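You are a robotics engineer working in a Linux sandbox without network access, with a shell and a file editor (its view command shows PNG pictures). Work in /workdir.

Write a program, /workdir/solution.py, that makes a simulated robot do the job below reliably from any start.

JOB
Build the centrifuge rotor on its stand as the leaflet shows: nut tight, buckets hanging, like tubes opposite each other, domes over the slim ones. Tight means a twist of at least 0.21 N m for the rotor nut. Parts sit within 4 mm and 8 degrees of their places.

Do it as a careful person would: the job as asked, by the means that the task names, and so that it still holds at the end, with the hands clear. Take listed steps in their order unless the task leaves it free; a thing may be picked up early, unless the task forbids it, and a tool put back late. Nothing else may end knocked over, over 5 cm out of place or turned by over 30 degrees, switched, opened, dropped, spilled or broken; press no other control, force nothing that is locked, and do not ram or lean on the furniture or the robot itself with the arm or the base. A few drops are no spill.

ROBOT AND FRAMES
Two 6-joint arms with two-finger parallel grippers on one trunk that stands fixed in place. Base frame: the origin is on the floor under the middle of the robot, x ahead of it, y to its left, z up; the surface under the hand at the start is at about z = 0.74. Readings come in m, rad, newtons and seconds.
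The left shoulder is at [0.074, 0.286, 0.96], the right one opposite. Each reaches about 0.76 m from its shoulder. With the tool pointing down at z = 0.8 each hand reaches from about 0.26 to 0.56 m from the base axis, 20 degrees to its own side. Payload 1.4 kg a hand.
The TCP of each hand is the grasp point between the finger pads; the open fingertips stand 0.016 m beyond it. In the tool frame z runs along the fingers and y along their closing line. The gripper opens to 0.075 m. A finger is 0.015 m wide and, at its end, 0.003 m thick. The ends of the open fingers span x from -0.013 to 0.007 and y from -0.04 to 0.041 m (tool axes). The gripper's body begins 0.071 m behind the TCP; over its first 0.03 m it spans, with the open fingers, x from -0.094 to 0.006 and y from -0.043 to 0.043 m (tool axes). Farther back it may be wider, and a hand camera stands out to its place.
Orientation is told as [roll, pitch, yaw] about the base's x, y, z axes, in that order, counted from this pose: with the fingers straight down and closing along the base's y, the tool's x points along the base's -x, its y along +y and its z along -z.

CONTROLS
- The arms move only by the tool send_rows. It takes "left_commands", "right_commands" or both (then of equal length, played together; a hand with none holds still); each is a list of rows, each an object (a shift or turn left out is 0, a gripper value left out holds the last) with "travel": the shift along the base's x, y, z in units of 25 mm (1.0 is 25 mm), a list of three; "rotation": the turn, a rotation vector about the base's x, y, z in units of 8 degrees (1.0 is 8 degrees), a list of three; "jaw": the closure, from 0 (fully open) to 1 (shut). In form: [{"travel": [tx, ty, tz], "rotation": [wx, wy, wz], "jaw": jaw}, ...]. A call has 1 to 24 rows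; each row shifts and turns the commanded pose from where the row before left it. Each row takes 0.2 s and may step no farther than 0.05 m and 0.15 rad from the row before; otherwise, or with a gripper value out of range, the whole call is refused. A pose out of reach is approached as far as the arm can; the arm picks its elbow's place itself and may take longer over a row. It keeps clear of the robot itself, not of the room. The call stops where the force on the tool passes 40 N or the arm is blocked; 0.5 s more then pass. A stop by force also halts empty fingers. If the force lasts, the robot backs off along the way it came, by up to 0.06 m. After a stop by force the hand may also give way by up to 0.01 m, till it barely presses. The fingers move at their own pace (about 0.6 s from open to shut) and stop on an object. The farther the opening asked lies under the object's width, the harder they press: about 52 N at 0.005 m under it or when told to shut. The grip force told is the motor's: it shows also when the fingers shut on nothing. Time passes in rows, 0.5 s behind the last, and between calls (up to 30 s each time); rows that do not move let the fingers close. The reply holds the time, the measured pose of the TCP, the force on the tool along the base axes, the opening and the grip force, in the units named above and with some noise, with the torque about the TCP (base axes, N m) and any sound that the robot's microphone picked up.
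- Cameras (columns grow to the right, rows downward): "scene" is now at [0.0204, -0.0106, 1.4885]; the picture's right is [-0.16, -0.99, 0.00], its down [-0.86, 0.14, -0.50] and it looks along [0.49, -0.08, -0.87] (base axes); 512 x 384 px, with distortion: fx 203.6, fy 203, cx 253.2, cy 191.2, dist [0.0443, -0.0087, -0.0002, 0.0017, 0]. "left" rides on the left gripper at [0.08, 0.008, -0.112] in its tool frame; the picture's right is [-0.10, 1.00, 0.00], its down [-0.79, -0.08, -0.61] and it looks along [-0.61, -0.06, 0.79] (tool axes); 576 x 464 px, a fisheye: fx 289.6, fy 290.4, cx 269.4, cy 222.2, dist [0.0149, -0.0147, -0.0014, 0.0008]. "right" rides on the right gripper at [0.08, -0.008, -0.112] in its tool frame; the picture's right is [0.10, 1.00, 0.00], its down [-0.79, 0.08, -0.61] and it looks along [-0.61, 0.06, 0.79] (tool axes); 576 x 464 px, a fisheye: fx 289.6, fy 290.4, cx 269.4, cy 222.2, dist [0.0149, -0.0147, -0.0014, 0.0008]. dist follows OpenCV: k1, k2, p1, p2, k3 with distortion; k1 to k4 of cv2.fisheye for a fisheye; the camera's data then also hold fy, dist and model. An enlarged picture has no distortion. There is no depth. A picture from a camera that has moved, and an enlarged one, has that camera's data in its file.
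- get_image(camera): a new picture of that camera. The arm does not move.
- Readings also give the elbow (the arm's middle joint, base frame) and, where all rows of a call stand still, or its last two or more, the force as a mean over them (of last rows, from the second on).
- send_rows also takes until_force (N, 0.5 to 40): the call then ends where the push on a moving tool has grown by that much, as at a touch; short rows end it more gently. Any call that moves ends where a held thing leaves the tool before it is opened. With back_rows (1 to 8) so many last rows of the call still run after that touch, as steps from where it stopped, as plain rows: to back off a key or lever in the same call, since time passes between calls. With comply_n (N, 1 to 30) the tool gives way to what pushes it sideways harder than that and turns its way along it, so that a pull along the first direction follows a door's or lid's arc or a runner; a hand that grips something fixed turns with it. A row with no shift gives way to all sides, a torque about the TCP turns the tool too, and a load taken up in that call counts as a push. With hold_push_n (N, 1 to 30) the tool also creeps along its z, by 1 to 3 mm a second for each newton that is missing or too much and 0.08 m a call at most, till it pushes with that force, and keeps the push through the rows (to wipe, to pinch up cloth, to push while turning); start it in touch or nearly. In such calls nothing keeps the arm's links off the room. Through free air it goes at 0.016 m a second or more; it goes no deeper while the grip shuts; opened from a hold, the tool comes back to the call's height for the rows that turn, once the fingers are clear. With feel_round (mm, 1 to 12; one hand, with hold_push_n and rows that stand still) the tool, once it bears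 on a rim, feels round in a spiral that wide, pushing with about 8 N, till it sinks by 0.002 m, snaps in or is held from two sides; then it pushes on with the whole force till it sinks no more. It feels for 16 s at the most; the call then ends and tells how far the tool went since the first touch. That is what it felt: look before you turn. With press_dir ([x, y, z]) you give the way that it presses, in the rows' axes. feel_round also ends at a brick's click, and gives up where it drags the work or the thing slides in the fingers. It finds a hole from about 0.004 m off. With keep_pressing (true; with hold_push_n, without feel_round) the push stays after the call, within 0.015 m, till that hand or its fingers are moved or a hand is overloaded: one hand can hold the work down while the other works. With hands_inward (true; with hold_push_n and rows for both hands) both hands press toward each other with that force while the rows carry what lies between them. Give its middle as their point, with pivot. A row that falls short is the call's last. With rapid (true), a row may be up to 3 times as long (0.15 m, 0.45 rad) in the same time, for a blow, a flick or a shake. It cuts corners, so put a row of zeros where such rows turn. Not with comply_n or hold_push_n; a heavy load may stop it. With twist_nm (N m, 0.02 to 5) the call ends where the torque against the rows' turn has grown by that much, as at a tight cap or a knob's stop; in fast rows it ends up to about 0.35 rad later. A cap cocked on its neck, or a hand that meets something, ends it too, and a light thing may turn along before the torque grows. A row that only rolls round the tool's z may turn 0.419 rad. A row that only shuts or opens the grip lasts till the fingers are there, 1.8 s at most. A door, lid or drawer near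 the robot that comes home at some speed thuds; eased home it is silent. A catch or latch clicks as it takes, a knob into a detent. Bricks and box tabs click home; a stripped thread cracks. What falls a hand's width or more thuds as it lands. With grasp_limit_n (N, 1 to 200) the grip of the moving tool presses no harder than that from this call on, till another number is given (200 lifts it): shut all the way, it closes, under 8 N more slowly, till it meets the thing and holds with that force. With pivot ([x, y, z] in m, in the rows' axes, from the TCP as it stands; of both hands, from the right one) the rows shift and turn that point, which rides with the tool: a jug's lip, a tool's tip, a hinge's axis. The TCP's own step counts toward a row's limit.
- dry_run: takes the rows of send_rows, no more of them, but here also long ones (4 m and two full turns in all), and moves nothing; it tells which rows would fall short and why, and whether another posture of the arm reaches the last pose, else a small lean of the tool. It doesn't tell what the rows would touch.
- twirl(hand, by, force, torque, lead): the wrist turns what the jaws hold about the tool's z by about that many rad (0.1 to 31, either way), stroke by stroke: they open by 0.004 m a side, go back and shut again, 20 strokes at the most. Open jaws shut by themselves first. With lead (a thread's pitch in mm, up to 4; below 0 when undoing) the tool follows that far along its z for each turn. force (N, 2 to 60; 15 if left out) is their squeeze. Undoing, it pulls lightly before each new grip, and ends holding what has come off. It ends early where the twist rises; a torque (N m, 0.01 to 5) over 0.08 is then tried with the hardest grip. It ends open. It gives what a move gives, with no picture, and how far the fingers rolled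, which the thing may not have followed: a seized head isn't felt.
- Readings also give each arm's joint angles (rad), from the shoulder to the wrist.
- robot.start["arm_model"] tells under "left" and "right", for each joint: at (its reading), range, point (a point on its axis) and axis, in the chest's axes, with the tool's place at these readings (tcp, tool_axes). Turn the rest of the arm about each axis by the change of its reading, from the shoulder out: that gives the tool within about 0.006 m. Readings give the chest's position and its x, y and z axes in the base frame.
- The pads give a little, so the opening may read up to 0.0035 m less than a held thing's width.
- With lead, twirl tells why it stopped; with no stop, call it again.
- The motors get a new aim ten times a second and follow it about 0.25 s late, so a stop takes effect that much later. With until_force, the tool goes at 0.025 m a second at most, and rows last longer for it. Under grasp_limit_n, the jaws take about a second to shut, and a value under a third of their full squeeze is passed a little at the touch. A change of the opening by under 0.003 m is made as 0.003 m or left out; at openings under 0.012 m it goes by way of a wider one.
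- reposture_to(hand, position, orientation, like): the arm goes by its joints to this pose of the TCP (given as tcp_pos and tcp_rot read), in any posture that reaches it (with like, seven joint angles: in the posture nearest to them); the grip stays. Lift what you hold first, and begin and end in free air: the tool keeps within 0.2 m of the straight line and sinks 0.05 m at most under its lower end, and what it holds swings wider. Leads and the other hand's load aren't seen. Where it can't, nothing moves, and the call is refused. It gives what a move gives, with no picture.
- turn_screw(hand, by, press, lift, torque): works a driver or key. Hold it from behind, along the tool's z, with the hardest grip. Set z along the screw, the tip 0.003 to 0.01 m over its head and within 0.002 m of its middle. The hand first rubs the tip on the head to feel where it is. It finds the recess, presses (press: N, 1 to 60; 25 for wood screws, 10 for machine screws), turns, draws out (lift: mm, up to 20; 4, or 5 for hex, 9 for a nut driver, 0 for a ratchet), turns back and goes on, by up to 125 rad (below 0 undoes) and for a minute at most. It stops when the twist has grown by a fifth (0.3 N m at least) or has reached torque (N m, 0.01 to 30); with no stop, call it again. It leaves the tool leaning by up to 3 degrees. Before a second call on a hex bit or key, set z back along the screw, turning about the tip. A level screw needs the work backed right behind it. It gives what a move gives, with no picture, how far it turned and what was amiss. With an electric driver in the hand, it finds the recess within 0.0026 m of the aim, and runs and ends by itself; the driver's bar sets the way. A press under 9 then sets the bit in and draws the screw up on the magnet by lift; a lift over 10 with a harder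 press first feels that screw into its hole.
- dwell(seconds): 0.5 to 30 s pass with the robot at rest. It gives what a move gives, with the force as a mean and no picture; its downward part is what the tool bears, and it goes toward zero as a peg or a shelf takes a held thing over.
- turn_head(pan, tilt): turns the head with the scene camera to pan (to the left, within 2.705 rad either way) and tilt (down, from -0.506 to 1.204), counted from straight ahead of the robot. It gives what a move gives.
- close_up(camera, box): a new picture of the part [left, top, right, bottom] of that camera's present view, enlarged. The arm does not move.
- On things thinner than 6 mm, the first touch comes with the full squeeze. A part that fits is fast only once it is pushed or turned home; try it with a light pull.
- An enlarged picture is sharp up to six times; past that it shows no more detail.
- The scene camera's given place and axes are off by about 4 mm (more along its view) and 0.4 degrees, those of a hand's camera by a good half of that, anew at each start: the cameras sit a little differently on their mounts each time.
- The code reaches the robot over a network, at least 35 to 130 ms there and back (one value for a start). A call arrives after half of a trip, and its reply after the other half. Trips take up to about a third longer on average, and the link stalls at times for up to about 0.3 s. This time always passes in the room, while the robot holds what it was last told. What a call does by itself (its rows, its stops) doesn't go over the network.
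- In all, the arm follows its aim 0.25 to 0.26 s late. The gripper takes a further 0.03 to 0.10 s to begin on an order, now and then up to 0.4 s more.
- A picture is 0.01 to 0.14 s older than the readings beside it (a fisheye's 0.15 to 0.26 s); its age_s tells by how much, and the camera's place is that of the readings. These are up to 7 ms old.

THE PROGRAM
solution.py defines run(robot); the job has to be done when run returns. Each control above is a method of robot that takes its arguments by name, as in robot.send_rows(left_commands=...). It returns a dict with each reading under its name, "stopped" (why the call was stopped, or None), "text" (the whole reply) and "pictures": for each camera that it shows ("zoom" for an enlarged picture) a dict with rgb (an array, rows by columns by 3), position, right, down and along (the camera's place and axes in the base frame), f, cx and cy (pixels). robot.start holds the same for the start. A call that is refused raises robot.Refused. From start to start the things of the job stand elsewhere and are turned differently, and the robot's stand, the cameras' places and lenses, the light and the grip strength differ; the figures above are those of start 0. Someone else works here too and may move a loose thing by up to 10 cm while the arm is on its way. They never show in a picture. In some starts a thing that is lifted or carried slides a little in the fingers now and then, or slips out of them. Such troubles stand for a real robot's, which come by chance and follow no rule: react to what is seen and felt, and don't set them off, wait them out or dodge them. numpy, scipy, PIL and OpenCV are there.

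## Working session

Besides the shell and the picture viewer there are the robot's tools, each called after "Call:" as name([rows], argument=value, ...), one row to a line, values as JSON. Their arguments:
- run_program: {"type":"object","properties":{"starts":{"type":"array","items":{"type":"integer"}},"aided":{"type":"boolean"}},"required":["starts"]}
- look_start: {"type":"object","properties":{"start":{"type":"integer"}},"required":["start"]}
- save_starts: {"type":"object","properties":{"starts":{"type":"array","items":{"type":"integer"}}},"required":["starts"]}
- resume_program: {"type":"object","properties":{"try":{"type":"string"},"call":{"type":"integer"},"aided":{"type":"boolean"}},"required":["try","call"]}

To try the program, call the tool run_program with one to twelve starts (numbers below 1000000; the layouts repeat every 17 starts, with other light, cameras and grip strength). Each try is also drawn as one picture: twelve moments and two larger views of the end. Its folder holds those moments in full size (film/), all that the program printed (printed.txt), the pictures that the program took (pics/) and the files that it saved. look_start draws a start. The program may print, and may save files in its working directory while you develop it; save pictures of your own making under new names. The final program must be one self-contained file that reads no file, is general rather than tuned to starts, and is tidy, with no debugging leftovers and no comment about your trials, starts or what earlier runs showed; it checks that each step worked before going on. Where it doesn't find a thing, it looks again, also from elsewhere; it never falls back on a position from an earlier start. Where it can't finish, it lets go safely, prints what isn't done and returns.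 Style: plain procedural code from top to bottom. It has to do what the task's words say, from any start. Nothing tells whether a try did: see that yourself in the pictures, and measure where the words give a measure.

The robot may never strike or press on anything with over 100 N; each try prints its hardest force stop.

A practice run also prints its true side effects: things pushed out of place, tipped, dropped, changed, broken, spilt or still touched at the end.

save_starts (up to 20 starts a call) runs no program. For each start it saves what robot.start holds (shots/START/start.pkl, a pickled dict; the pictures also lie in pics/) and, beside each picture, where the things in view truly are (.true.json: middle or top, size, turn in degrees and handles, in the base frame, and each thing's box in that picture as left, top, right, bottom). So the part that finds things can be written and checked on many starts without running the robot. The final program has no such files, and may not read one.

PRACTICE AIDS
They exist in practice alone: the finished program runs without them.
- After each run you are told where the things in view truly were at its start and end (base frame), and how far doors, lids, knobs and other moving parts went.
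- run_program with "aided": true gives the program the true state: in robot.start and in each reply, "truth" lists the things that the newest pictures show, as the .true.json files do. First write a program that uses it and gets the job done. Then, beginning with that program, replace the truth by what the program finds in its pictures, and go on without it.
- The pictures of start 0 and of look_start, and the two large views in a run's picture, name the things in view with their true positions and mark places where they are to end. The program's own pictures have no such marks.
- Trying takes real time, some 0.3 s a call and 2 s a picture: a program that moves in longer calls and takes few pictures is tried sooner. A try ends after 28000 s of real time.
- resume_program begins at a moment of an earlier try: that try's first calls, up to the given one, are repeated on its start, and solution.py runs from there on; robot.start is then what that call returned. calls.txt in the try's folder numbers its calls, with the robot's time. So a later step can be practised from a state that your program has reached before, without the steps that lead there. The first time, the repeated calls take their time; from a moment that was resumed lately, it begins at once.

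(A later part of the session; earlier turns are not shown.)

View /workdir/runs/002_start1/pics/000_scene.png

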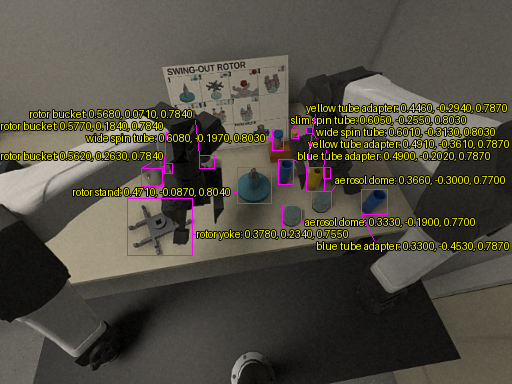

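```bash
cd /workdir; mkdir -p tools view; cat > tools/layouts.py <<'E'
import json,glob
for s in range(17):
    d=json.load(open(f'shots/{s}/pics/000_scene.true.json'))
    seen={}
    for c in ['scene','left','right']:
        for t in json.load(open(f'shots/{s}/pics/000_{c}.true.json'))['things']:
            seen[(t['name'],tuple(t['centre']))]=t
    print('start',s)
    for k in sorted(seen):
        t=seen[k]; print('   ',t['name'],t['centre'],t['size'],t['yaw'],t['foot_top_z'])
E
python3 tools/layouts.py
```

```text
start 0
    aerosol dome [0.308, -0.282, 0.77] [0.057, 0.056, 0.06] -98.0 [0.74, 0.8]
    aerosol dome [0.344, -0.126, 0.77] [0.057, 0.056, 0.06] -54.0 [0.74, 0.8]
    blue tube adapter [0.359, -0.448, 0.787] [0.043, 0.043, 0.095] -124.0 [0.74, 0.835]
    blue tube adapter [0.452, -0.164, 0.787] [0.043, 0.043, 0.095] -77.0 [0.74, 0.835]
    rotor bucket [0.575, 0.184, 0.784] [0.05, 0.078, 0.088] -85.0 [0.74, 0.828]
    rotor bucket [0.598, 0.105, 0.784] [0.05, 0.078, 0.088] -92.0 [0.74, 0.828]
    rotor bucket [0.628, 0.271, 0.784] [0.05, 0.078, 0.088] -71.0 [0.74, 0.828]
    rotor bucket [0.66, 0.364, 0.784] [0.05, 0.078, 0.088] -120.0 [0.74, 0.828]
    rotor stand [0.485, -0.025, 0.804] [0.12, 0.12, 0.129] -75.0 [0.74, 0.869]
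    rotor yoke [0.391, 0.235, 0.755] [0.184, 0.184, 0.03] -115.0 [0.74, 0.77]
    slim spin tube [0.569, -0.368, 0.803] [0.022, 0.022, 0.118] -90.0 [0.744, 0.862]
    slim spin tube [0.57, -0.252, 0.803] [0.022, 0.022, 0.118] -90.0 [0.744, 0.862]
    wide spin tube [0.569, -0.31, 0.803] [0.035, 0.035, 0.118] -90.0 [0.744, 0.862]
    wide spin tube [0.57, -0.194, 0.803] [0.035, 0.035, 0.118] -90.0 [0.744, 0.862]
    yellow tube adapter [0.424, -0.282, 0.787] [0.043, 0.043, 0.095] -92.0 [0.74, 0.835]
    yellow tube adapter [0.457, -0.355, 0.787] [0.043, 0.043, 0.095] -83.0 [0.74, 0.835]
start 1
    aerosol dome [0.333, -0.19, 0.77] [0.057, 0.056, 0.06] -69.0 [0.74, 0.8]
    aerosol dome [0.366, -0.3, 0.77] [0.057, 0.056, 0.06] -108.0 [0.74, 0.8]
    blue tube adapter [0.33, -0.453, 0.787] [0.043, 0.043, 0.095] -70.0 [0.74, 0.835]
    blue tube adapter [0.49, -0.202, 0.787] [0.043, 0.043, 0.095] -85.0 [0.74, 0.835]
    rotor bucket [0.562, 0.263, 0.784] [0.05, 0.078, 0.088] -81.0 [0.74, 0.828]
    rotor bucket [0.568, 0.071, 0.784] [0.05, 0.078, 0.088] -79.0 [0.74, 0.828]
    rotor bucket [0.577, 0.184, 0.784] [0.05, 0.078, 0.088] -96.0 [0.74, 0.828]
    rotor bucket [0.606, 0.347, 0.784] [0.05, 0.078, 0.088] -99.0 [0.74, 0.828]
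    rotor stand [0.471, -0.087, 0.804] [0.12, 0.12, 0.129] -86.0 [0.74, 0.869]
    rotor yoke [0.378, 0.234, 0.755] [0.184, 0.184, 0.03] -72.0 [0.74, 0.77]
    slim spin tube [0.598, -0.371, 0.803] [0.022, 0.022, 0.118] -93.0 [0.744, 0.862]
    slim spin tube [0.605, -0.255, 0.803] [0.022, 0.022, 0.118] -93.0 [0.744, 0.862]
    wide spin tube [0.601, -0.313, 0.803] [0.035, 0.035, 0.118] -93.0 [0.744, 0.862]
    wide spin tube [0.608, -0.197, 0.803] [0.035, 0.035, 0.118] -93.0 [0.744, 0.862]
    yellow tube adapter [0.446, -0.294, 0.787] [0.043, 0.043, 0.095] -99.0 [0.74, 0.835]
    yellow tube adapter [0.491, -0.361, 0.787] [0.043, 0.043, 0.095] -100.0 [0.74, 0.835]
start 2
    aerosol dome [0.312, -0.167, 0.77] [0.057, 0.056, 0.06] -107.0 [0.74, 0.8]
    aerosol dome [0.405, -0.293, 0.77] [0.057, 0.056, 0.06] -96.0 [0.74, 0.8]
    blue tube adapter [0.387, -0.461, 0.787] [0.043, 0.043, 0.095] -68.0 [0.74, 0.835]
    blue tube adapter [0.545, -0.192, 0.787] [0.043, 0.043, 0.095] -68.0 [0.74, 0.835]
    rotor bucket [0.487, 0.355, 0.784] [0.05, 0.078, 0.088] -101.0 [0.74, 0.828]
    rotor bucket [0.562, 0.185, 0.784] [0.05, 0.078, 0.088] -86.0 [0.74, 0.828]
    rotor bucket [0.57, 0.1, 0.784] [0.05, 0.078, 0.088] -111.0 [0.74, 0.828]
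    rotor bucket [0.594, 0.274, 0.784] [0.05, 0.078, 0.088] -122.0 [0.74, 0.828]
    rotor stand [0.469, -0.076, 0.804] [0.12, 0.12, 0.129] -82.0 [0.74, 0.869]
    rotor yoke [0.377, 0.189, 0.755] [0.184, 0.184, 0.03] -96.0 [0.74, 0.77]
    slim spin tube [0.589, -0.331, 0.803] [0.022, 0.022, 0.118] -77.0 [0.744, 0.862]
    slim spin tube [0.616, -0.444, 0.803] [0.022, 0.022, 0.118] -77.0 [0.744, 0.862]
    wide spin tube [0.576, -0.275, 0.803] [0.035, 0.035, 0.118] -77.0 [0.744, 0.862]
    wide spin tube [0.602, -0.388, 0.803] [0.035, 0.035, 0.118] -77.0 [0.744, 0.862]
    yellow tube adapter [0.478, -0.354, 0.787] [0.043, 0.043, 0.095] -86.0 [0.74, 0.835]
    yellow tube adapter [0.488, -0.283, 0.787] [0.043, 0.043, 0.095] -83.0 [0.74, 0.835]
start 3
    aerosol dome [0.328, -0.31, 0.77] [0.057, 0.056, 0.06] -91.0 [0.74, 0.8]
    aerosol dome [0.346, -0.192, 0.77] [0.057, 0.056, 0.06] -100.0 [0.74, 0.8]
    blue tube adapter [0.429, -0.175, 0.787] [0.043, 0.043, 0.095] -96.0 [0.74, 0.835]
    blue tube adapter [0.43, -0.44, 0.787] [0.043, 0.043, 0.095] -67.0 [0.74, 0.835]
    rotor bucket [0.539, 0.197, 0.784] [0.05, 0.078, 0.088] -79.0 [0.74, 0.828]
    rotor bucket [0.556, 0.343, 0.784] [0.05, 0.078, 0.088] -94.0 [0.74, 0.828]
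    rotor bucket [0.581, 0.1, 0.784] [0.05, 0.078, 0.088] -111.0 [0.74, 0.828]
    rotor bucket [0.658, 0.269, 0.784] [0.05, 0.078, 0.088] -58.0 [0.74, 0.828]
    rotor stand [0.473, -0.048, 0.804] [0.12, 0.12, 0.129] -122.0 [0.74, 0.869]
    rotor yoke [0.365, 0.222, 0.755] [0.184, 0.184, 0.03] -85.0 [0.74, 0.77]
    slim spin tube [0.555, -0.308, 0.803] [0.022, 0.022, 0.118] -74.0 [0.744, 0.862]
    slim spin tube [0.587, -0.419, 0.803] [0.022, 0.022, 0.118] -74.0 [0.744, 0.862]
    wide spin tube [0.539, -0.252, 0.803] [0.035, 0.035, 0.118] -74.0 [0.744, 0.862]
    wide spin tube [0.571, -0.364, 0.803] [0.035, 0.035, 0.118] -74.0 [0.744, 0.862]
    yellow tube adapter [0.429, -0.267, 0.787] [0.043, 0.043, 0.095] -89.0 [0.74, 0.835]
    yellow tube adapter [0.447, -0.358, 0.787] [0.043, 0.043, 0.095] -88.0 [0.74, 0.835]
start 4
    aerosol dome [0.304, -0.344, 0.77] [0.057, 0.056, 0.06] -79.0 [0.74, 0.8]
    aerosol dome [0.306, -0.25, 0.77] [0.057, 0.056, 0.06] -79.0 [0.74, 0.8]
    blue tube adapter [0.328, -0.132, 0.787] [0.043, 0.043, 0.095] -77.0 [0.74, 0.835]
    blue tube adapter [0.34, -0.511, 0.787] [0.043, 0.043, 0.095] -82.0 [0.74, 0.835]
    rotor bucket [0.538, 0.305, 0.784] [0.05, 0.078, 0.088] -95.0 [0.74, 0.828]
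    rotor bucket [0.566, 0.04, 0.784] [0.05, 0.078, 0.088] -85.0 [0.74, 0.828]
    rotor bucket [0.577, 0.14, 0.784] [0.05, 0.078, 0.088] -86.0 [0.74, 0.828]
    rotor bucket [0.66, 0.231, 0.784] [0.05, 0.078, 0.088] -60.0 [0.74, 0.828]
    rotor stand [0.474, -0.09, 0.804] [0.12, 0.12, 0.129] -118.0 [0.74, 0.869]
    rotor yoke [0.393, 0.125, 0.755] [0.184, 0.184, 0.03] -98.0 [0.74, 0.77]
    slim spin tube [0.539, -0.454, 0.803] [0.022, 0.022, 0.118] -91.0 [0.744, 0.862]
    slim spin tube [0.542, -0.338, 0.803] [0.022, 0.022, 0.118] -91.0 [0.744, 0.862]
    wide spin tube [0.54, -0.396, 0.803] [0.035, 0.035, 0.118] -91.0 [0.744, 0.862]
    wide spin tube [0.543, -0.28, 0.803] [0.035, 0.035, 0.118] -91.0 [0.744, 0.862]
    yellow tube adapter [0.446, -0.324, 0.787] [0.043, 0.043, 0.095] -84.0 [0.74, 0.835]
    yellow tube adapter [0.453, -0.401, 0.787] [0.043, 0.043, 0.095] -91.0 [0.74, 0.835]
start 5
    aerosol dome [0.308, -0.265, 0.77] [0.057, 0.056, 0.06] -58.0 [0.74, 0.8]
    aerosol dome [0.335, -0.127, 0.77] [0.057, 0.056, 0.06] -69.0 [0.74, 0.8]
    blue tube adapter [0.427, -0.201, 0.787] [0.043, 0.043, 0.095] -84.0 [0.74, 0.835]
    blue tube adapter [0.451, -0.453, 0.787] [0.043, 0.043, 0.095] -80.0 [0.74, 0.835]
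    rotor bucket [0.541, 0.184, 0.784] [0.05, 0.078, 0.088] -88.0 [0.74, 0.828]
    rotor bucket [0.551, 0.107, 0.784] [0.05, 0.078, 0.088] -99.0 [0.74, 0.828]
    rotor bucket [0.56, 0.385, 0.784] [0.05, 0.078, 0.088] -127.0 [0.74, 0.828]
    rotor bucket [0.663, 0.272, 0.784] [0.05, 0.078, 0.088] -82.0 [0.74, 0.828]
    rotor stand [0.469, -0.065, 0.804] [0.12, 0.12, 0.129] -117.0 [0.74, 0.869]
    rotor yoke [0.387, 0.174, 0.755] [0.184, 0.184, 0.03] -86.0 [0.74, 0.77]
    slim spin tube [0.552, -0.293, 0.803] [0.022, 0.022, 0.118] -84.0 [0.744, 0.862]
    slim spin tube [0.563, -0.408, 0.803] [0.022, 0.022, 0.118] -84.0 [0.744, 0.862]
    wide spin tube [0.546, -0.235, 0.803] [0.035, 0.035, 0.118] -84.0 [0.744, 0.862]
    wide spin tube [0.558, -0.35, 0.803] [0.035, 0.035, 0.118] -84.0 [0.744, 0.862]
    yellow tube adapter [0.438, -0.352, 0.787] [0.043, 0.043, 0.095] -115.0 [0.74, 0.835]
    yellow tube adapter [0.444, -0.275, 0.787] [0.043, 0.043, 0.095] -84.0 [0.74, 0.835]
start 6
    aerosol dome [0.331, -0.282, 0.77] [0.057, 0.056, 0.06] -116.0 [0.74, 0.8]
    aerosol dome [0.334, -0.129, 0.77] [0.057, 0.056, 0.06] -102.0 [0.74, 0.8]
    blue tube adapter [0.407, -0.469, 0.787] [0.043, 0.043, 0.095] -106.0 [0.74, 0.835]
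    blue tube adapter [0.453, -0.163, 0.787] [0.043, 0.043, 0.095] -67.0 [0.74, 0.835]
    rotor bucket [0.498, 0.331, 0.784] [0.05, 0.078, 0.088] -117.0 [0.74, 0.828]
    rotor bucket [0.55, 0.152, 0.784] [0.05, 0.078, 0.088] -100.0 [0.74, 0.828]
    rotor bucket [0.57, 0.231, 0.784] [0.05, 0.078, 0.088] -96.0 [0.74, 0.828]
    rotor bucket [0.636, 0.356, 0.784] [0.05, 0.078, 0.088] -119.0 [0.74, 0.828]
    rotor stand [0.502, -0.03, 0.804] [0.12, 0.12, 0.129] -117.0 [0.74, 0.869]
    rotor yoke [0.362, 0.18, 0.755] [0.184, 0.184, 0.03] -88.0 [0.74, 0.77]
    slim spin tube [0.571, -0.278, 0.803] [0.022, 0.022, 0.118] -85.0 [0.744, 0.862]
    slim spin tube [0.581, -0.394, 0.803] [0.022, 0.022, 0.118] -85.0 [0.744, 0.862]
    wide spin tube [0.566, -0.221, 0.803] [0.035, 0.035, 0.118] -85.0 [0.744, 0.862]
    wide spin tube [0.576, -0.336, 0.803] [0.035, 0.035, 0.118] -85.0 [0.744, 0.862]
    yellow tube adapter [0.432, -0.287, 0.787] [0.043, 0.043, 0.095] -95.0 [0.74, 0.835]
    yellow tube adapter [0.484, -0.351, 0.787] [0.043, 0.043, 0.095] -97.0 [0.74, 0.835]
start 7
    aerosol dome [0.323, -0.309, 0.77] [0.057, 0.056, 0.06] -115.0 [0.74, 0.8]
    aerosol dome [0.341, -0.208, 0.77] [0.057, 0.056, 0.06] -88.0 [0.74, 0.8]
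    blue tube adapter [0.458, -0.235, 0.787] [0.043, 0.043, 0.095] -85.0 [0.74, 0.835]
    blue tube adapter [0.558, -0.46, 0.787] [0.043, 0.043, 0.095] -78.0 [0.74, 0.835]
    rotor bucket [0.51, 0.345, 0.784] [0.05, 0.078, 0.088] -108.0 [0.74, 0.828]
    rotor bucket [0.585, 0.2, 0.784] [0.05, 0.078, 0.088] -90.0 [0.74, 0.828]
    rotor bucket [0.595, 0.085, 0.784] [0.05, 0.078, 0.088] -85.0 [0.74, 0.828]
    rotor bucket [0.636, 0.277, 0.784] [0.05, 0.078, 0.088] -75.0 [0.74, 0.828]
    rotor stand [0.494, -0.083, 0.804] [0.12, 0.12, 0.129] -93.0 [0.74, 0.869]
    rotor yoke [0.384, 0.178, 0.755] [0.184, 0.184, 0.03] -107.0 [0.74, 0.77]
    slim spin tube [0.608, -0.384, 0.803] [0.022, 0.022, 0.118] -90.0 [0.744, 0.862]
    slim spin tube [0.608, -0.268, 0.803] [0.022, 0.022, 0.118] -90.0 [0.744, 0.862]
    wide spin tube [0.608, -0.326, 0.803] [0.035, 0.035, 0.118] -90.0 [0.744, 0.862]
    wide spin tube [0.609, -0.21, 0.803] [0.035, 0.035, 0.118] -90.0 [0.744, 0.862]
    yellow tube adapter [0.332, -0.14, 0.787] [0.043, 0.043, 0.095] -85.0 [0.74, 0.835]
    yellow tube adapter [0.427, -0.352, 0.787] [0.043, 0.043, 0.095] -108.0 [0.74, 0.835]
start 8
    aerosol dome [0.308, -0.204, 0.77] [0.057, 0.056, 0.06] -104.0 [0.74, 0.8]
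    aerosol dome [0.338, -0.313, 0.77] [0.057, 0.056, 0.06] -79.0 [0.74, 0.8]
    blue tube adapter [0.45, -0.207, 0.787] [0.043, 0.043, 0.095] -93.0 [0.74, 0.835]
    blue tube adapter [0.47, -0.453, 0.787] [0.043, 0.043, 0.095] -58.0 [0.74, 0.835]
    rotor bucket [0.487, 0.359, 0.784] [0.05, 0.078, 0.088] -73.0 [0.74, 0.828]
    rotor bucket [0.573, 0.184, 0.784] [0.05, 0.078, 0.088] -79.0 [0.74, 0.828]
    rotor bucket [0.577, 0.067, 0.784] [0.05, 0.078, 0.088] -97.0 [0.74, 0.828]
    rotor bucket [0.578, 0.28, 0.784] [0.05, 0.078, 0.088] -88.0 [0.74, 0.828]
    rotor stand [0.5, -0.079, 0.804] [0.12, 0.12, 0.129] -53.0 [0.74, 0.869]
    rotor yoke [0.41, 0.178, 0.755] [0.184, 0.184, 0.03] -98.0 [0.74, 0.77]
    slim spin tube [0.575, -0.417, 0.803] [0.022, 0.022, 0.118] -103.0 [0.744, 0.862]
    slim spin tube [0.601, -0.304, 0.803] [0.022, 0.022, 0.118] -103.0 [0.744, 0.862]
    wide spin tube [0.588, -0.361, 0.803] [0.035, 0.035, 0.118] -103.0 [0.744, 0.862]
    wide spin tube [0.614, -0.248, 0.803] [0.035, 0.035, 0.118] -103.0 [0.744, 0.862]
    yellow tube adapter [0.466, -0.355, 0.787] [0.043, 0.043, 0.095] -73.0 [0.74, 0.835]
    yellow tube adapter [0.475, -0.284, 0.787] [0.043, 0.043, 0.095] -107.0 [0.74, 0.835]
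start 9
    aerosol dome [0.358, -0.133, 0.77] [0.057, 0.056, 0.06] -97.0 [0.74, 0.8]
    aerosol dome [0.366, -0.218, 0.77] [0.057, 0.056, 0.06] -71.0 [0.74, 0.8]
    blue tube adapter [0.405, -0.467, 0.787] [0.043, 0.043, 0.095] -95.0 [0.74, 0.835]
    blue tube adapter [0.447, -0.188, 0.787] [0.043, 0.043, 0.095] -81.0 [0.74, 0.835]
    rotor bucket [0.52, 0.343, 0.784] [0.05, 0.078, 0.088] -89.0 [0.74, 0.828]
    rotor bucket [0.573, 0.189, 0.784] [0.05, 0.078, 0.088] -100.0 [0.74, 0.828]
    rotor bucket [0.601, 0.105, 0.784] [0.05, 0.078, 0.088] -80.0 [0.74, 0.828]
    rotor bucket [0.635, 0.28, 0.784] [0.05, 0.078, 0.088] -118.0 [0.74, 0.828]
    rotor stand [0.495, -0.053, 0.804] [0.12, 0.12, 0.129] -69.0 [0.74, 0.869]
    rotor yoke [0.403, 0.177, 0.755] [0.184, 0.184, 0.03] -91.0 [0.74, 0.77]
    slim spin tube [0.574, -0.415, 0.803] [0.022, 0.022, 0.118] -103.0 [0.744, 0.862]
    slim spin tube [0.601, -0.302, 0.803] [0.022, 0.022, 0.118] -103.0 [0.744, 0.862]
    wide spin tube [0.588, -0.359, 0.803] [0.035, 0.035, 0.118] -103.0 [0.744, 0.862]
    wide spin tube [0.614, -0.246, 0.803] [0.035, 0.035, 0.118] -103.0 [0.744, 0.862]
    yellow tube adapter [0.469, -0.278, 0.787] [0.043, 0.043, 0.095] -107.0 [0.74, 0.835]
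    yellow tube adapter [0.476, -0.362, 0.787] [0.043, 0.043, 0.095] -74.0 [0.74, 0.835]
start 10
    aerosol dome [0.328, -0.203, 0.77] [0.057, 0.056, 0.06] -84.0 [0.74, 0.8]
    aerosol dome [0.447, -0.234, 0.77] [0.057, 0.056, 0.06] -81.0 [0.74, 0.8]
    blue tube adapter [0.374, -0.122, 0.787] [0.043, 0.043, 0.095] -53.0 [0.74, 0.835]
    blue tube adapter [0.422, -0.454, 0.787] [0.043, 0.043, 0.095] -67.0 [0.74, 0.835]
    rotor bucket [0.474, 0.321, 0.784] [0.05, 0.078, 0.088] -86.0 [0.74, 0.828]
    rotor bucket [0.563, 0.135, 0.784] [0.05, 0.078, 0.088] -101.0 [0.74, 0.828]
    rotor bucket [0.577, 0.225, 0.784] [0.05, 0.078, 0.088] -97.0 [0.74, 0.828]
    rotor bucket [0.659, 0.373, 0.784] [0.05, 0.078, 0.088] -106.0 [0.74, 0.828]
    rotor stand [0.495, -0.032, 0.804] [0.12, 0.12, 0.129] -73.0 [0.74, 0.869]
    rotor yoke [0.397, 0.158, 0.755] [0.184, 0.184, 0.03] -89.0 [0.74, 0.77]
    slim spin tube [0.602, -0.326, 0.803] [0.022, 0.022, 0.118] -89.0 [0.744, 0.862]
    slim spin tube [0.605, -0.442, 0.803] [0.022, 0.022, 0.118] -89.0 [0.744, 0.862]
    wide spin tube [0.601, -0.268, 0.803] [0.035, 0.035, 0.118] -89.0 [0.744, 0.862]
    wide spin tube [0.604, -0.384, 0.803] [0.035, 0.035, 0.118] -89.0 [0.744, 0.862]
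    yellow tube adapter [0.451, -0.352, 0.787] [0.043, 0.043, 0.095] -72.0 [0.74, 0.835]
    yellow tube adapter [0.522, -0.191, 0.787] [0.043, 0.043, 0.095] -70.0 [0.74, 0.835]
start 11
    aerosol dome [0.299, -0.196, 0.77] [0.057, 0.056, 0.06] -97.0 [0.74, 0.8]
    aerosol dome [0.324, -0.284, 0.77] [0.057, 0.056, 0.06] -92.0 [0.74, 0.8]
    blue tube adapter [0.329, -0.457, 0.787] [0.043, 0.043, 0.095] -57.0 [0.74, 0.835]
    blue tube adapter [0.445, -0.21, 0.787] [0.043, 0.043, 0.095] -107.0 [0.74, 0.835]
    rotor bucket [0.572, 0.088, 0.784] [0.05, 0.078, 0.088] -90.0 [0.74, 0.828]
    rotor bucket [0.579, 0.184, 0.784] [0.05, 0.078, 0.088] -82.0 [0.74, 0.828]
    rotor bucket [0.599, 0.261, 0.784] [0.05, 0.078, 0.088] -92.0 [0.74, 0.828]
    rotor bucket [0.612, 0.366, 0.784] [0.05, 0.078, 0.088] -114.0 [0.74, 0.828]
    rotor stand [0.473, -0.025, 0.804] [0.12, 0.12, 0.129] -79.0 [0.74, 0.869]
    rotor yoke [0.41, 0.209, 0.755] [0.184, 0.184, 0.03] -99.0 [0.74, 0.77]
    slim spin tube [0.53, -0.419, 0.803] [0.022, 0.022, 0.118] -107.0 [0.744, 0.862]
    slim spin tube [0.563, -0.308, 0.803] [0.022, 0.022, 0.118] -107.0 [0.744, 0.862]
    wide spin tube [0.547, -0.363, 0.803] [0.035, 0.035, 0.118] -107.0 [0.744, 0.862]
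    wide spin tube [0.58, -0.252, 0.803] [0.035, 0.035, 0.118] -107.0 [0.744, 0.862]
    yellow tube adapter [0.433, -0.345, 0.787] [0.043, 0.043, 0.095] -89.0 [0.74, 0.835]
    yellow tube adapter [0.52, -0.169, 0.787] [0.043, 0.043, 0.095] -65.0 [0.74, 0.835]
start 12
    aerosol dome [0.297, -0.285, 0.77] [0.057, 0.056, 0.06] -93.0 [0.74, 0.8]
    aerosol dome [0.458, -0.221, 0.77] [0.057, 0.056, 0.06] -70.0 [0.74, 0.8]
    blue tube adapter [0.343, -0.118, 0.787] [0.043, 0.043, 0.095] -115.0 [0.74, 0.835]
    blue tube adapter [0.4, -0.443, 0.787] [0.043, 0.043, 0.095] -91.0 [0.74, 0.835]
    rotor bucket [0.537, 0.101, 0.784] [0.05, 0.078, 0.088] -112.0 [0.74, 0.828]
    rotor bucket [0.543, 0.261, 0.784] [0.05, 0.078, 0.088] -86.0 [0.74, 0.828]
    rotor bucket [0.557, 0.184, 0.784] [0.05, 0.078, 0.088] -91.0 [0.74, 0.828]
    rotor bucket [0.613, 0.348, 0.784] [0.05, 0.078, 0.088] -68.0 [0.74, 0.828]
    rotor stand [0.492, -0.063, 0.804] [0.12, 0.12, 0.129] -77.0 [0.74, 0.869]
    rotor yoke [0.356, 0.212, 0.755] [0.184, 0.184, 0.03] -85.0 [0.74, 0.77]
    slim spin tube [0.557, -0.306, 0.803] [0.022, 0.022, 0.118] -87.0 [0.744, 0.862]
    slim spin tube [0.564, -0.422, 0.803] [0.022, 0.022, 0.118] -87.0 [0.744, 0.862]
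    wide spin tube [0.553, -0.248, 0.803] [0.035, 0.035, 0.118] -87.0 [0.744, 0.862]
    wide spin tube [0.56, -0.364, 0.803] [0.035, 0.035, 0.118] -87.0 [0.744, 0.862]
    yellow tube adapter [0.434, -0.299, 0.787] [0.043, 0.043, 0.095] -91.0 [0.74, 0.835]
    yellow tube adapter [0.456, -0.366, 0.787] [0.043, 0.043, 0.095] -104.0 [0.74, 0.835]
start 13
    aerosol dome [0.329, -0.153, 0.77] [0.057, 0.056, 0.06] -94.0 [0.74, 0.8]
    aerosol dome [0.346, -0.285, 0.77] [0.057, 0.056, 0.06] -129.0 [0.74, 0.8]
    blue tube adapter [0.424, -0.192, 0.787] [0.043, 0.043, 0.095] -103.0 [0.74, 0.835]
    blue tube adapter [0.449, -0.475, 0.787] [0.043, 0.043, 0.095] -68.0 [0.74, 0.835]
    rotor bucket [0.535, 0.177, 0.784] [0.05, 0.078, 0.088] -82.0 [0.74, 0.828]
    rotor bucket [0.537, 0.077, 0.784] [0.05, 0.078, 0.088] -98.0 [0.74, 0.828]
    rotor bucket [0.585, 0.261, 0.784] [0.05, 0.078, 0.088] -93.0 [0.74, 0.828]
    rotor bucket [0.589, 0.337, 0.784] [0.05, 0.078, 0.088] -85.0 [0.74, 0.828]
    rotor stand [0.508, -0.065, 0.804] [0.12, 0.12, 0.129] -124.0 [0.74, 0.869]
    rotor yoke [0.378, 0.166, 0.755] [0.184, 0.184, 0.03] -89.0 [0.74, 0.77]
    slim spin tube [0.58, -0.395, 0.803] [0.022, 0.022, 0.118] -94.0 [0.744, 0.862]
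    slim spin tube [0.587, -0.279, 0.803] [0.022, 0.022, 0.118] -94.0 [0.744, 0.862]
    wide spin tube [0.583, -0.337, 0.803] [0.035, 0.035, 0.118] -94.0 [0.744, 0.862]
    wide spin tube [0.591, -0.221, 0.803] [0.035, 0.035, 0.118] -94.0 [0.744, 0.862]
    yellow tube adapter [0.465, -0.351, 0.787] [0.043, 0.043, 0.095] -100.0 [0.74, 0.835]
    yellow tube adapter [0.496, -0.285, 0.787] [0.043, 0.043, 0.095] -88.0 [0.74, 0.835]
start 14
    aerosol dome [0.319, -0.153, 0.77] [0.057, 0.056, 0.06] -54.0 [0.74, 0.8]
    aerosol dome [0.396, -0.268, 0.77] [0.057, 0.056, 0.06] -105.0 [0.74, 0.8]
    blue tube adapter [0.401, -0.448, 0.787] [0.043, 0.043, 0.095] -94.0 [0.74, 0.835]
    blue tube adapter [0.46, -0.167, 0.787] [0.043, 0.043, 0.095] -101.0 [0.74, 0.835]
    rotor bucket [0.488, 0.386, 0.784] [0.05, 0.078, 0.088] -63.0 [0.74, 0.828]
    rotor bucket [0.542, 0.291, 0.784] [0.05, 0.078, 0.088] -96.0 [0.74, 0.828]
    rotor bucket [0.559, 0.085, 0.784] [0.05, 0.078, 0.088] -68.0 [0.74, 0.828]
    rotor bucket [0.589, 0.177, 0.784] [0.05, 0.078, 0.088] -81.0 [0.74, 0.828]
    rotor stand [0.49, -0.045, 0.804] [0.12, 0.12, 0.129] -76.0 [0.74, 0.869]
    rotor yoke [0.391, 0.175, 0.755] [0.184, 0.184, 0.03] -90.0 [0.74, 0.77]
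    slim spin tube [0.559, -0.34, 0.803] [0.022, 0.022, 0.118] -67.0 [0.744, 0.862]
    slim spin tube [0.605, -0.446, 0.803] [0.022, 0.022, 0.118] -67.0 [0.744, 0.862]
    wide spin tube [0.536, -0.286, 0.803] [0.035, 0.035, 0.118] -67.0 [0.744, 0.862]
    wide spin tube [0.582, -0.393, 0.803] [0.035, 0.035, 0.118] -67.0 [0.744, 0.862]
    yellow tube adapter [0.437, -0.349, 0.787] [0.043, 0.043, 0.095] -90.0 [0.74, 0.835]
    yellow tube adapter [0.56, -0.16, 0.787] [0.043, 0.043, 0.095] -77.0 [0.74, 0.835]
start 15
    aerosol dome [0.309, -0.24, 0.77] [0.057, 0.056, 0.06] -116.0 [0.74, 0.8]
    aerosol dome [0.34, -0.349, 0.77] [0.057, 0.056, 0.06] -81.0 [0.74, 0.8]
    blue tube adapter [0.337, -0.156, 0.787] [0.043, 0.043, 0.095] -88.0 [0.74, 0.835]
    blue tube adapter [0.546, -0.501, 0.787] [0.043, 0.043, 0.095] -87.0 [0.74, 0.835]
    rotor bucket [0.556, 0.232, 0.784] [0.05, 0.078, 0.088] -66.0 [0.74, 0.828]
    rotor bucket [0.56, 0.124, 0.784] [0.05, 0.078, 0.088] -94.0 [0.74, 0.828]
    rotor bucket [0.587, 0.041, 0.784] [0.05, 0.078, 0.088] -109.0 [0.74, 0.828]
    rotor bucket [0.676, 0.278, 0.784] [0.05, 0.078, 0.088] -59.0 [0.74, 0.828]
    rotor stand [0.506, -0.093, 0.804] [0.12, 0.12, 0.129] -110.0 [0.74, 0.869]
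    rotor yoke [0.395, 0.176, 0.755] [0.184, 0.184, 0.03] -85.0 [0.74, 0.77]
    slim spin tube [0.56, -0.316, 0.803] [0.022, 0.022, 0.118] -83.0 [0.744, 0.862]
    slim spin tube [0.574, -0.431, 0.803] [0.022, 0.022, 0.118] -83.0 [0.744, 0.862]
    wide spin tube [0.553, -0.258, 0.803] [0.035, 0.035, 0.118] -83.0 [0.744, 0.862]
    wide spin tube [0.567, -0.373, 0.803] [0.035, 0.035, 0.118] -83.0 [0.744, 0.862]
    yellow tube adapter [0.46, -0.323, 0.787] [0.043, 0.043, 0.095] -108.0 [0.74, 0.835]
    yellow tube adapter [0.474, -0.395, 0.787] [0.043, 0.043, 0.095] -86.0 [0.74, 0.835]
start 16
    aerosol dome [0.347, -0.282, 0.77] [0.057, 0.056, 0.06] -79.0 [0.74, 0.8]
    aerosol dome [0.348, -0.196, 0.77] [0.057, 0.056, 0.06] -73.0 [0.74, 0.8]
    blue tube adapter [0.44, -0.472, 0.787] [0.043, 0.043, 0.095] -83.0 [0.74, 0.835]
    blue tube adapter [0.52, -0.176, 0.787] [0.043, 0.043, 0.095] -87.0 [0.74, 0.835]
    rotor bucket [0.572, 0.361, 0.784] [0.05, 0.078, 0.088] -96.0 [0.74, 0.828]
    rotor bucket [0.573, 0.102, 0.784] [0.05, 0.078, 0.088] -95.0 [0.74, 0.828]
    rotor bucket [0.581, 0.267, 0.784] [0.05, 0.078, 0.088] -88.0 [0.74, 0.828]
    rotor bucket [0.585, 0.196, 0.784] [0.05, 0.078, 0.088] -94.0 [0.74, 0.828]
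    rotor stand [0.488, -0.024, 0.804] [0.12, 0.12, 0.129] -76.0 [0.74, 0.869]
    rotor yoke [0.412, 0.213, 0.755] [0.184, 0.184, 0.03] -83.0 [0.74, 0.77]
    slim spin tube [0.566, -0.45, 0.803] [0.022, 0.022, 0.118] -91.0 [0.744, 0.862]
    slim spin tube [0.568, -0.334, 0.803] [0.022, 0.022, 0.118] -91.0 [0.744, 0.862]
    wide spin tube [0.567, -0.392, 0.803] [0.035, 0.035, 0.118] -91.0 [0.744, 0.862]
    wide spin tube [0.57, -0.276, 0.803] [0.035, 0.035, 0.118] -91.0 [0.744, 0.862]
    yellow tube adapter [0.434, -0.28, 0.787] [0.043, 0.043, 0.095] -100.0 [0.74, 0.835]
    yellow tube adapter [0.464, -0.346, 0.787] [0.043, 0.043, 0.095] -101.0 [0.74, 0.835]
```

```bash
cd /workdir; cat > solution.py <<'E'
import numpy as np, time, os, sys
def run(robot):
    print(os.getcwd(), sys.version, [m for m in dir(robot) if not m.startswith('_')])
    n=12
    r=robot.send_rows(left_commands=[{"travel":[0.0,0.40/0.025/n,0.05/0.025/n]}]*n, right_commands=[{"travel":[0,-0.30/0.025/n,0.0]}]*n)
    print(r['text']); print(list(r.keys()), list(r['pictures'].keys()))
    r=robot.get_image(camera='scene')
    print(r['text'])
    for box in ([160,60,290,160],[165,70,225,115],[220,65,280,110],[170,105,230,150],[220,105,280,150],[140,130,260,240],[250,120,380,230],[215,150,275,205]):
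        r=robot.close_up(camera='scene',box=box)
        print(r['text'])
        p=r['pictures']['zoom']; print({k:(v if k!='rgb' else v.shape) for k,v in p.items()})
E
```

```text
(no output)
```

Call:
run_program(starts=[0], aided=true)

```text
start 0: the program ran to its end; ended at 4 s after 10 calls; force stops 0; side effects: none; picture: runs/003_start0/film.png
truly, at the start (base frame, m): rotor stand middle [0.485, -0.025, 0.804], turned -75.0 degrees; rotor yoke middle [0.391, 0.235, 0.755], turned -115.0 degrees; rotor bucket middle [0.66, 0.364, 0.784], turned -120.0 degrees; blue tube adapter middle [0.452, -0.164, 0.787], turned -77.0 degrees; wide spin tube middle [0.57, -0.194, 0.803], turned -90.0 degrees; rotor bucket middle [0.628, 0.271, 0.784], turned -71.0 degrees; yellow tube adapter middle [0.457, -0.355, 0.787], turned -83.0 degrees; slim spin tube middle [0.57, -0.252, 0.803], turned -90.0 degrees; aerosol dome middle [0.344, -0.126, 0.77], turned -54.0 degrees; rotor bucket middle [0.575, 0.184, 0.784], turned -85.0 degrees; blue tube adapter middle [0.359, -0.448, 0.787], turned -124.0 degrees; wide spin tube middle [0.569, -0.31, 0.803], turned -90.0 degrees; rotor bucket middle [0.598, 0.105, 0.784], turned -92.0 degrees; yellow tube adapter middle [0.424, -0.282, 0.787], turned -92.0 degrees; slim spin tube middle [0.569, -0.368, 0.803], turned -90.0 degrees; aerosol dome middle [0.308, -0.282, 0.77], turned -98.0 degrees
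truly, at the end (base frame, m): rotor stand middle [0.485, -0.025, 0.804], turned -75.0 degrees; rotor yoke middle [0.391, 0.235, 0.755], turned -115.0 degrees; rotor bucket middle [0.66, 0.364, 0.784], turned -120.0 degrees; blue tube adapter middle [0.452, -0.164, 0.787], turned -77.0 degrees; wide spin tube middle [0.57, -0.194, 0.803], turned -90.0 degrees; rotor bucket middle [0.628, 0.271, 0.784], turned -71.0 degrees; yellow tube adapter middle [0.457, -0.355, 0.787], turned -83.0 degrees; slim spin tube middle [0.57, -0.252, 0.803], turned -90.0 degrees; aerosol dome middle [0.344, -0.126, 0.77], turned -54.0 degrees; rotor bucket middle [0.575, 0.184, 0.784], turned -85.0 degrees; blue tube adapter middle [0.359, -0.448, 0.787], turned -124.0 degrees; wide spin tube middle [0.569, -0.31, 0.803], turned -90.0 degrees; rotor bucket middle [0.598, 0.105, 0.784], turned -92.0 degrees; yellow tube adapter middle [0.424, -0.282, 0.787], turned -92.0 degrees; slim spin tube middle [0.569, -0.368, 0.803], turned -90.0 degrees; aerosol dome middle [0.308, -0.282, 0.77], turned -98.0 degrees
xes', 'head pan, tilt', 'truth', 'pictures'] []
taken
3.90 times; it has an f, cx and cy of its own
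{'position': array([ 0.0204, -0.0106,  1.4885]), 'right': array([-0.1571, -0.9876,  0.    ]), 'down': array([-0.8555,  0.1361, -0.4996]), 'along': array([ 0.4934, -0.0785, -0.8663]), 'f': 795.0, 'cx': 364.9, 'cy': 505.0, 'age_s': 0.038, 'rgb': (384, 512, 3)}
8.62 times; it has an f, cx and cy of its own
{'position': array([ 0.0204, -0.0106,  1.4885]), 'right': array([-0.1571, -0.9876,  0.    ]), 'down': array([-0.8555,  0.1361, -0.4996]), 'along': array([ 0.4934, -0.0785, -0.8663]), 'f': 1755.4, 'cx': 752.3, 'cy': 1033.7, 'age_s': 0.031, 'rgb': (384, 512, 3)}
8.60 times; it has an f, cx and cy of its own
{'position': array([ 0.0204, -0.0106,  1.4885]), 'right': array([-0.1571, -0.9876,  0.    ]), 'down': array([-0.8555,  0.1361, -0.4996]), 'along': array([ 0.4934, -0.0785, -0.8663]), 'f': 1750.8, 'cx': 283.6, 'cy': 1074.7, 'age_s': 0.035, 'rgb': (384, 512, 3)}
8.58 times; it has an f, cx and cy of its own
{'position': array([ 0.0204, -0.0106,  1.4885]), 'right': array([-0.1571, -0.9876,  0.    ]), 'down': array([-0.8555,  0.1361, -0.4996]), 'along': array([ 0.4934, -0.0785, -0.8663]), 'f': 1746.2, 'cx': 709.3, 'cy': 735.6, 'age_s': 0.038, 'rgb': (384, 512, 3)}
8.55 times; it has an f, cx and cy of its own
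{'position': array([ 0.0204, -0.0106,  1.4885]), 'right': array([-0.1571, -0.9876,  0.    ]), 'down': array([-0.8555,  0.1361, -0.4996]), 'along': array([ 0.4934, -0.0785, -0.8663]), 'f': 1741.6, 'cx': 283.4, 'cy': 734.8, 'age_s': 0.018, 'rgb': (384, 512, 3)}
3.49 times; it has an f, cx and cy of its own
{'position': array([ 0.0204, -0.0106,  1.4885]), 'right': array([-0.1571, -0.9876,  0.    ]), 'down': array([-0.8555,  0.1361, -0.4996]), 'along': array([ 0.4934, -0.0785, -0.8663]), 'f': 711.0, 'cx': 439.7, 'cy': 213.3, 'age_s': 0.045, 'rgb': (384, 512, 3)}
3.49 times; it has an f, cx and cy of its own
{'position': array([ 0.0204, -0.0106,  1.4885]), 'right': array([-0.1571, -0.9876,  0.    ]), 'down': array([-0.8555,  0.1361, -0.4996]), 'along': array([ 0.4934, -0.0785, -0.8663]), 'f': 711.4, 'cx': 44.0, 'cy': 248.1, 'age_s': 0.039, 'rgb': (384, 512, 3)}
6.97 times; it has an f, cx and cy of its own
{'position': array([ 0.0204, -0.0106,  1.4885]), 'right': array([-0.1571, -0.9876,  0.    ]), 'down': array([-0.8555,  0.1361, -0.4996]), 'along': array([ 0.4934, -0.0785, -0.8663]), 'f': 1419.8, 'cx': 313.2, 'cy': 287.5, 'age_s': 0.032, 'rgb': (384, 512, 3)}
```

```bash
cd /workdir; ls -R runs/003_start0; cat runs/003_start0/printed.txt | cut -c1-400; cat runs/003_start0/calls.txt
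```

```text
runs/003_start0:
calls.txt
film
film.png
pics
printed.txt
solution.py

runs/003_start0/film:
00_0s.png
01_0s.png
02_0s.png
03_3s.png
04_3s.png
05_3s.png
06_3s.png
07_3s.png
08_3s.png
09_4s.png
10_4s.png
11_4s.png

runs/003_start0/pics:
000_left.json
000_left.png
000_right.json
000_right.png
000_scene.json
000_scene.png
002_scene.json
002_scene.png
003_zoom.json
003_zoom.png
004_zoom.json
004_zoom.png
005_zoom.json
005_zoom.png
006_zoom.json
006_zoom.png
007_zoom.json
007_zoom.png
008_zoom.json
008_zoom.png
009_zoom.json
009_zoom.png
010_zoom.json
010_zoom.png
/workdir/runs/003_start0 3.13.15 (main, Aug  5 2026, 12:25:43) [GCC 15.3.0] ['Refused', 'start']
t: 3.0
left_tcp_pos: [0.2713, 0.4388, 1.0212]
left_tcp_rot: [0.007, -0.009, -0.002]
left_contact_force: [-1.4, -1.4, -0.9]
left_torque: [0.01, 0.0, 0.0]
left_grip_width: 0.075
left_gripper_force: 0.0
left_joint angles: [-0.496, 0.072, 0.0, 1.587, 1.473, 1.574, -0.497]
left_elbow: [0.0939, 0.3179, 1.2231]
right_tcp_pos: [0.2834, -0.4777, 1.0198]
right_tcp_rot: [-0.005, 0.001, 0.0]
right_contact_force: [-1.4, 0.1, -1.1]
right_torque: [-0.08, -0.02, -0.03]
right_grip_width: 0.075
right_gripper_force: 0.0
right_joint angles: [-0.585, 0.199, 0.0, 1.449, 1.494, 1.576, -0.585]
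right_elbow: [0.12, -0.3402, 1.2189]
left joints allow a turn about the tool's z of: [1.571, -2.793]
right joints allow a turn about the tool's z of: [2.793, -1.396]
chest position: [-0.0001, -0.0001, 0.96]
chest axes: [[1.0, 0.0, 0.0], [0.0, 1.0, 0.0], [0.0, 0.0, 1.0]]
head pan, tilt: [-0.157, 1.047]
['stopped', 'text', 't', 'left_tcp_pos', 'left_tcp_rot', 'left_contact_force', 'left_torque', 'left_grip_width', 'left_gripper_force', 'left_joint angles', 'left_elbow', 'right_tcp_pos', 'right_tcp_rot', 'right_contact_force', 'right_torque', 'right_grip_width', 'right_gripper_force', 'right_joint angles', 'right_elbow', "left joints allow a turn about the tool's z of", "right joints allow a turn 
taken
3.90 times; it has an f, cx and cy of its own
{'position': array([ 0.0204, -0.0106,  1.4885]), 'right': array([-0.1571, -0.9876,  0.    ]), 'down': array([-0.8555,  0.1361, -0.4996]), 'along': array([ 0.4934, -0.0785, -0.8663]), 'f': 795.0, 'cx': 364.9, 'cy': 505.0, 'age_s': 0.038, 'rgb': (384, 512, 3)}
8.62 times; it has an f, cx and cy of its own
{'position': array([ 0.0204, -0.0106,  1.4885]), 'right': array([-0.1571, -0.9876,  0.    ]), 'down': array([-0.8555,  0.1361, -0.4996]), 'along': array([ 0.4934, -0.0785, -0.8663]), 'f': 1755.4, 'cx': 752.3, 'cy': 1033.7, 'age_s': 0.031, 'rgb': (384, 512, 3)}
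8.60 times; it has an f, cx and cy of its own
{'position': array([ 0.0204, -0.0106,  1.4885]), 'right': array([-0.1571, -0.9876,  0.    ]), 'down': array([-0.8555,  0.1361, -0.4996]), 'along': array([ 0.4934, -0.0785, -0.8663]), 'f': 1750.8, 'cx': 283.6, 'cy': 1074.7, 'age_s': 0.035, 'rgb': (384, 512, 3)}
8.58 times; it has an f, cx and cy of its own
{'position': array([ 0.0204, -0.0106,  1.4885]), 'right': array([-0.1571, -0.9876,  0.    ]), 'down': array([-0.8555,  0.1361, -0.4996]), 'along': array([ 0.4934, -0.0785, -0.8663]), 'f': 1746.2, 'cx': 709.3, 'cy': 735.6, 'age_s': 0.038, 'rgb': (384, 512, 3)}
8.55 times; it has an f, cx and cy of its own
{'position': array([ 0.0204, -0.0106,  1.4885]), 'right': array([-0.1571, -0.9876,  0.    ]), 'down': array([-0.8555,  0.1361, -0.4996]), 'along': array([ 0.4934, -0.0785, -0.8663]), 'f': 1741.6, 'cx': 283.4, 'cy': 734.8, 'age_s': 0.018, 'rgb': (384, 512, 3)}
3.49 times; it has an f, cx and cy of its own
{'position': array([ 0.0204, -0.0106,  1.4885]), 'right': array([-0.1571, -0.9876,  0.    ]), 'down': array([-0.8555,  0.1361, -0.4996]), 'along': array([ 0.4934, -0.0785, -0.8663]), 'f': 711.0, 'cx': 439.7, 'cy': 213.3, 'age_s': 0.045, 'rgb': (384, 512, 3)}
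3.49 times; it has an f, cx and cy of its own
{'position': array([ 0.0204, -0.0106,  1.4885]), 'right': array([-0.1571, -0.9876,  0.    ]), 'down': array([-0.8555,  0.1361, -0.4996]), 'along': array([ 0.4934, -0.0785, -0.8663]), 'f': 711.4, 'cx': 44.0, 'cy': 248.1, 'age_s': 0.039, 'rgb': (384, 512, 3)}
6.97 times; it has an f, cx and cy of its own
{'position': array([ 0.0204, -0.0106,  1.4885]), 'right': array([-0.1571, -0.9876,  0.    ]), 'down': array([-0.8555,  0.1361, -0.4996]), 'along': array([ 0.4934, -0.0785, -0.8663]), 'f': 1419.8, 'cx': 313.2, 'cy': 287.5, 'age_s': 0.032, 'rgb': (384, 512, 3)}
1 3.0 s send_rows
2 3.0 s get_image
3 3.1 s close_up
4 3.1 s close_up
5 3.2 s close_up
6 3.3 s close_up
7 3.4 s close_up
8 3.4 s close_up
9 3.5 s close_up
10 3.5 s close_up
```

View /workdir/runs/003_start0/film.png

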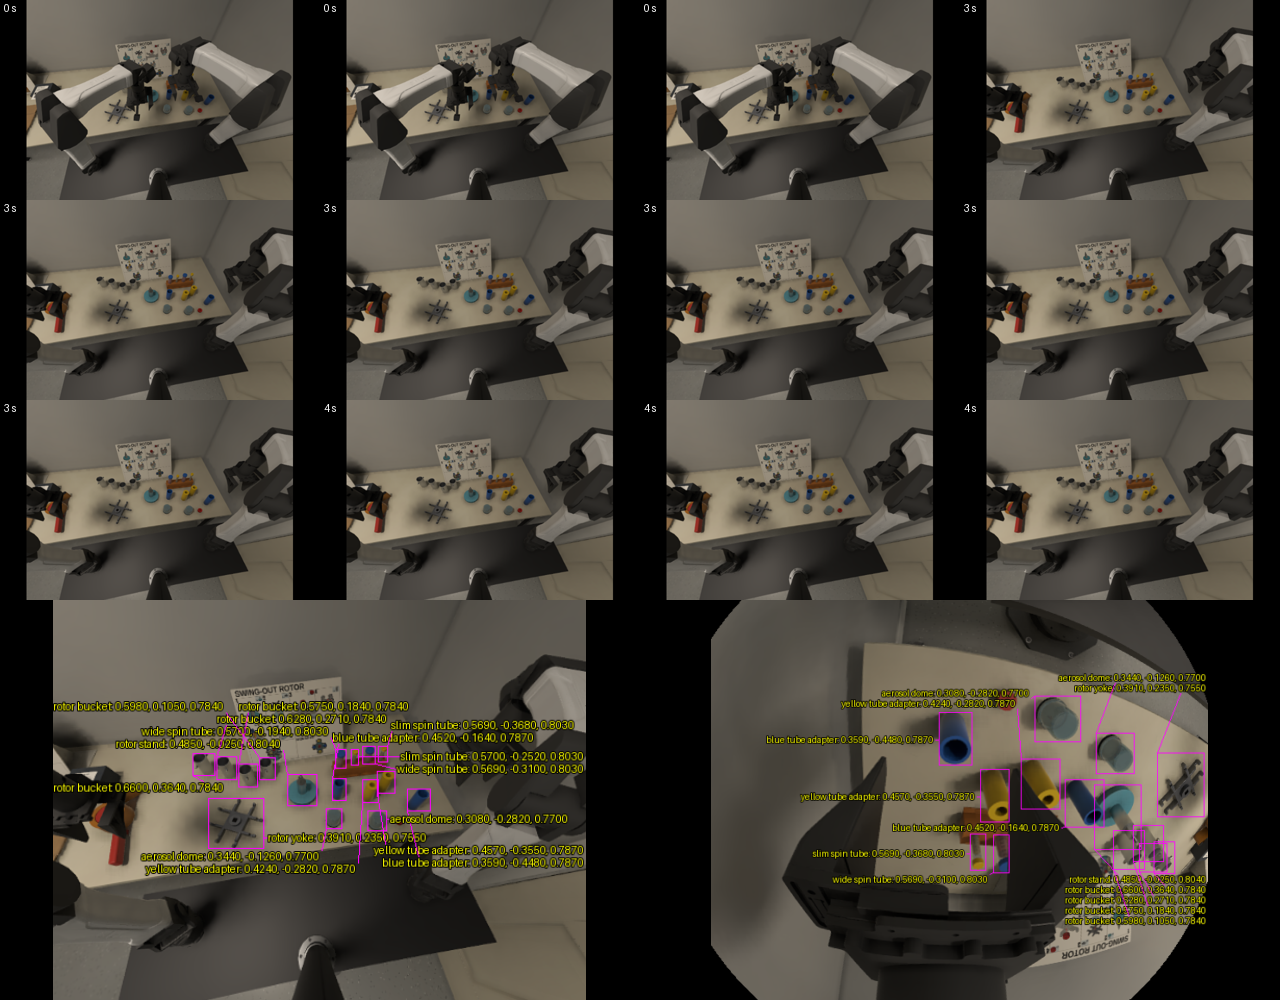

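```bash
cd /workdir; cat > tools/mont.py <<'E'
import sys,cv2,numpy as np
# usage: mont.py out cols scale files...
out=sys.argv[1]; cols=int(sys.argv[2]); sc=float(sys.argv[3]); fs=sys.argv[4:]
ims=[]
for f in fs:
    im=cv2.imread(f); im=cv2.resize(im,None,fx=sc,fy=sc,interpolation=cv2.INTER_CUBIC if sc>1 else cv2.INTER_AREA)
    cv2.putText(im,f.split('/')[-1][:-4],(3,14),cv2.FONT_HERSHEY_SIMPLEX,0.5,(0,255,255),1)
    ims.append(im)
h=max(i.shape[0] for i in ims); w=max(i.shape[1] for i in ims)
rows=(len(ims)+cols-1)//cols
M=np.zeros((rows*h,cols*w,3),np.uint8)
for k,i in enumerate(ims): M[k//cols*h:k//cols*h+i.shape[0],k%cols*w:k%cols*w+i.shape[1]]=i
cv2.imwrite(out,M)
E
P=runs/003_start0/pics; python3 tools/mont.py view/a.png 2 1.5 $P/004_zoom.png $P/005_zoom.png $P/006_zoom.png $P/007_zoom.png;  python3 tools/mont.py view/b.png 2 1.5 $P/003_zoom.png $P/008_zoom.png $P/009_zoom.png $P/010_zoom.png
```

```text
(no output)
```

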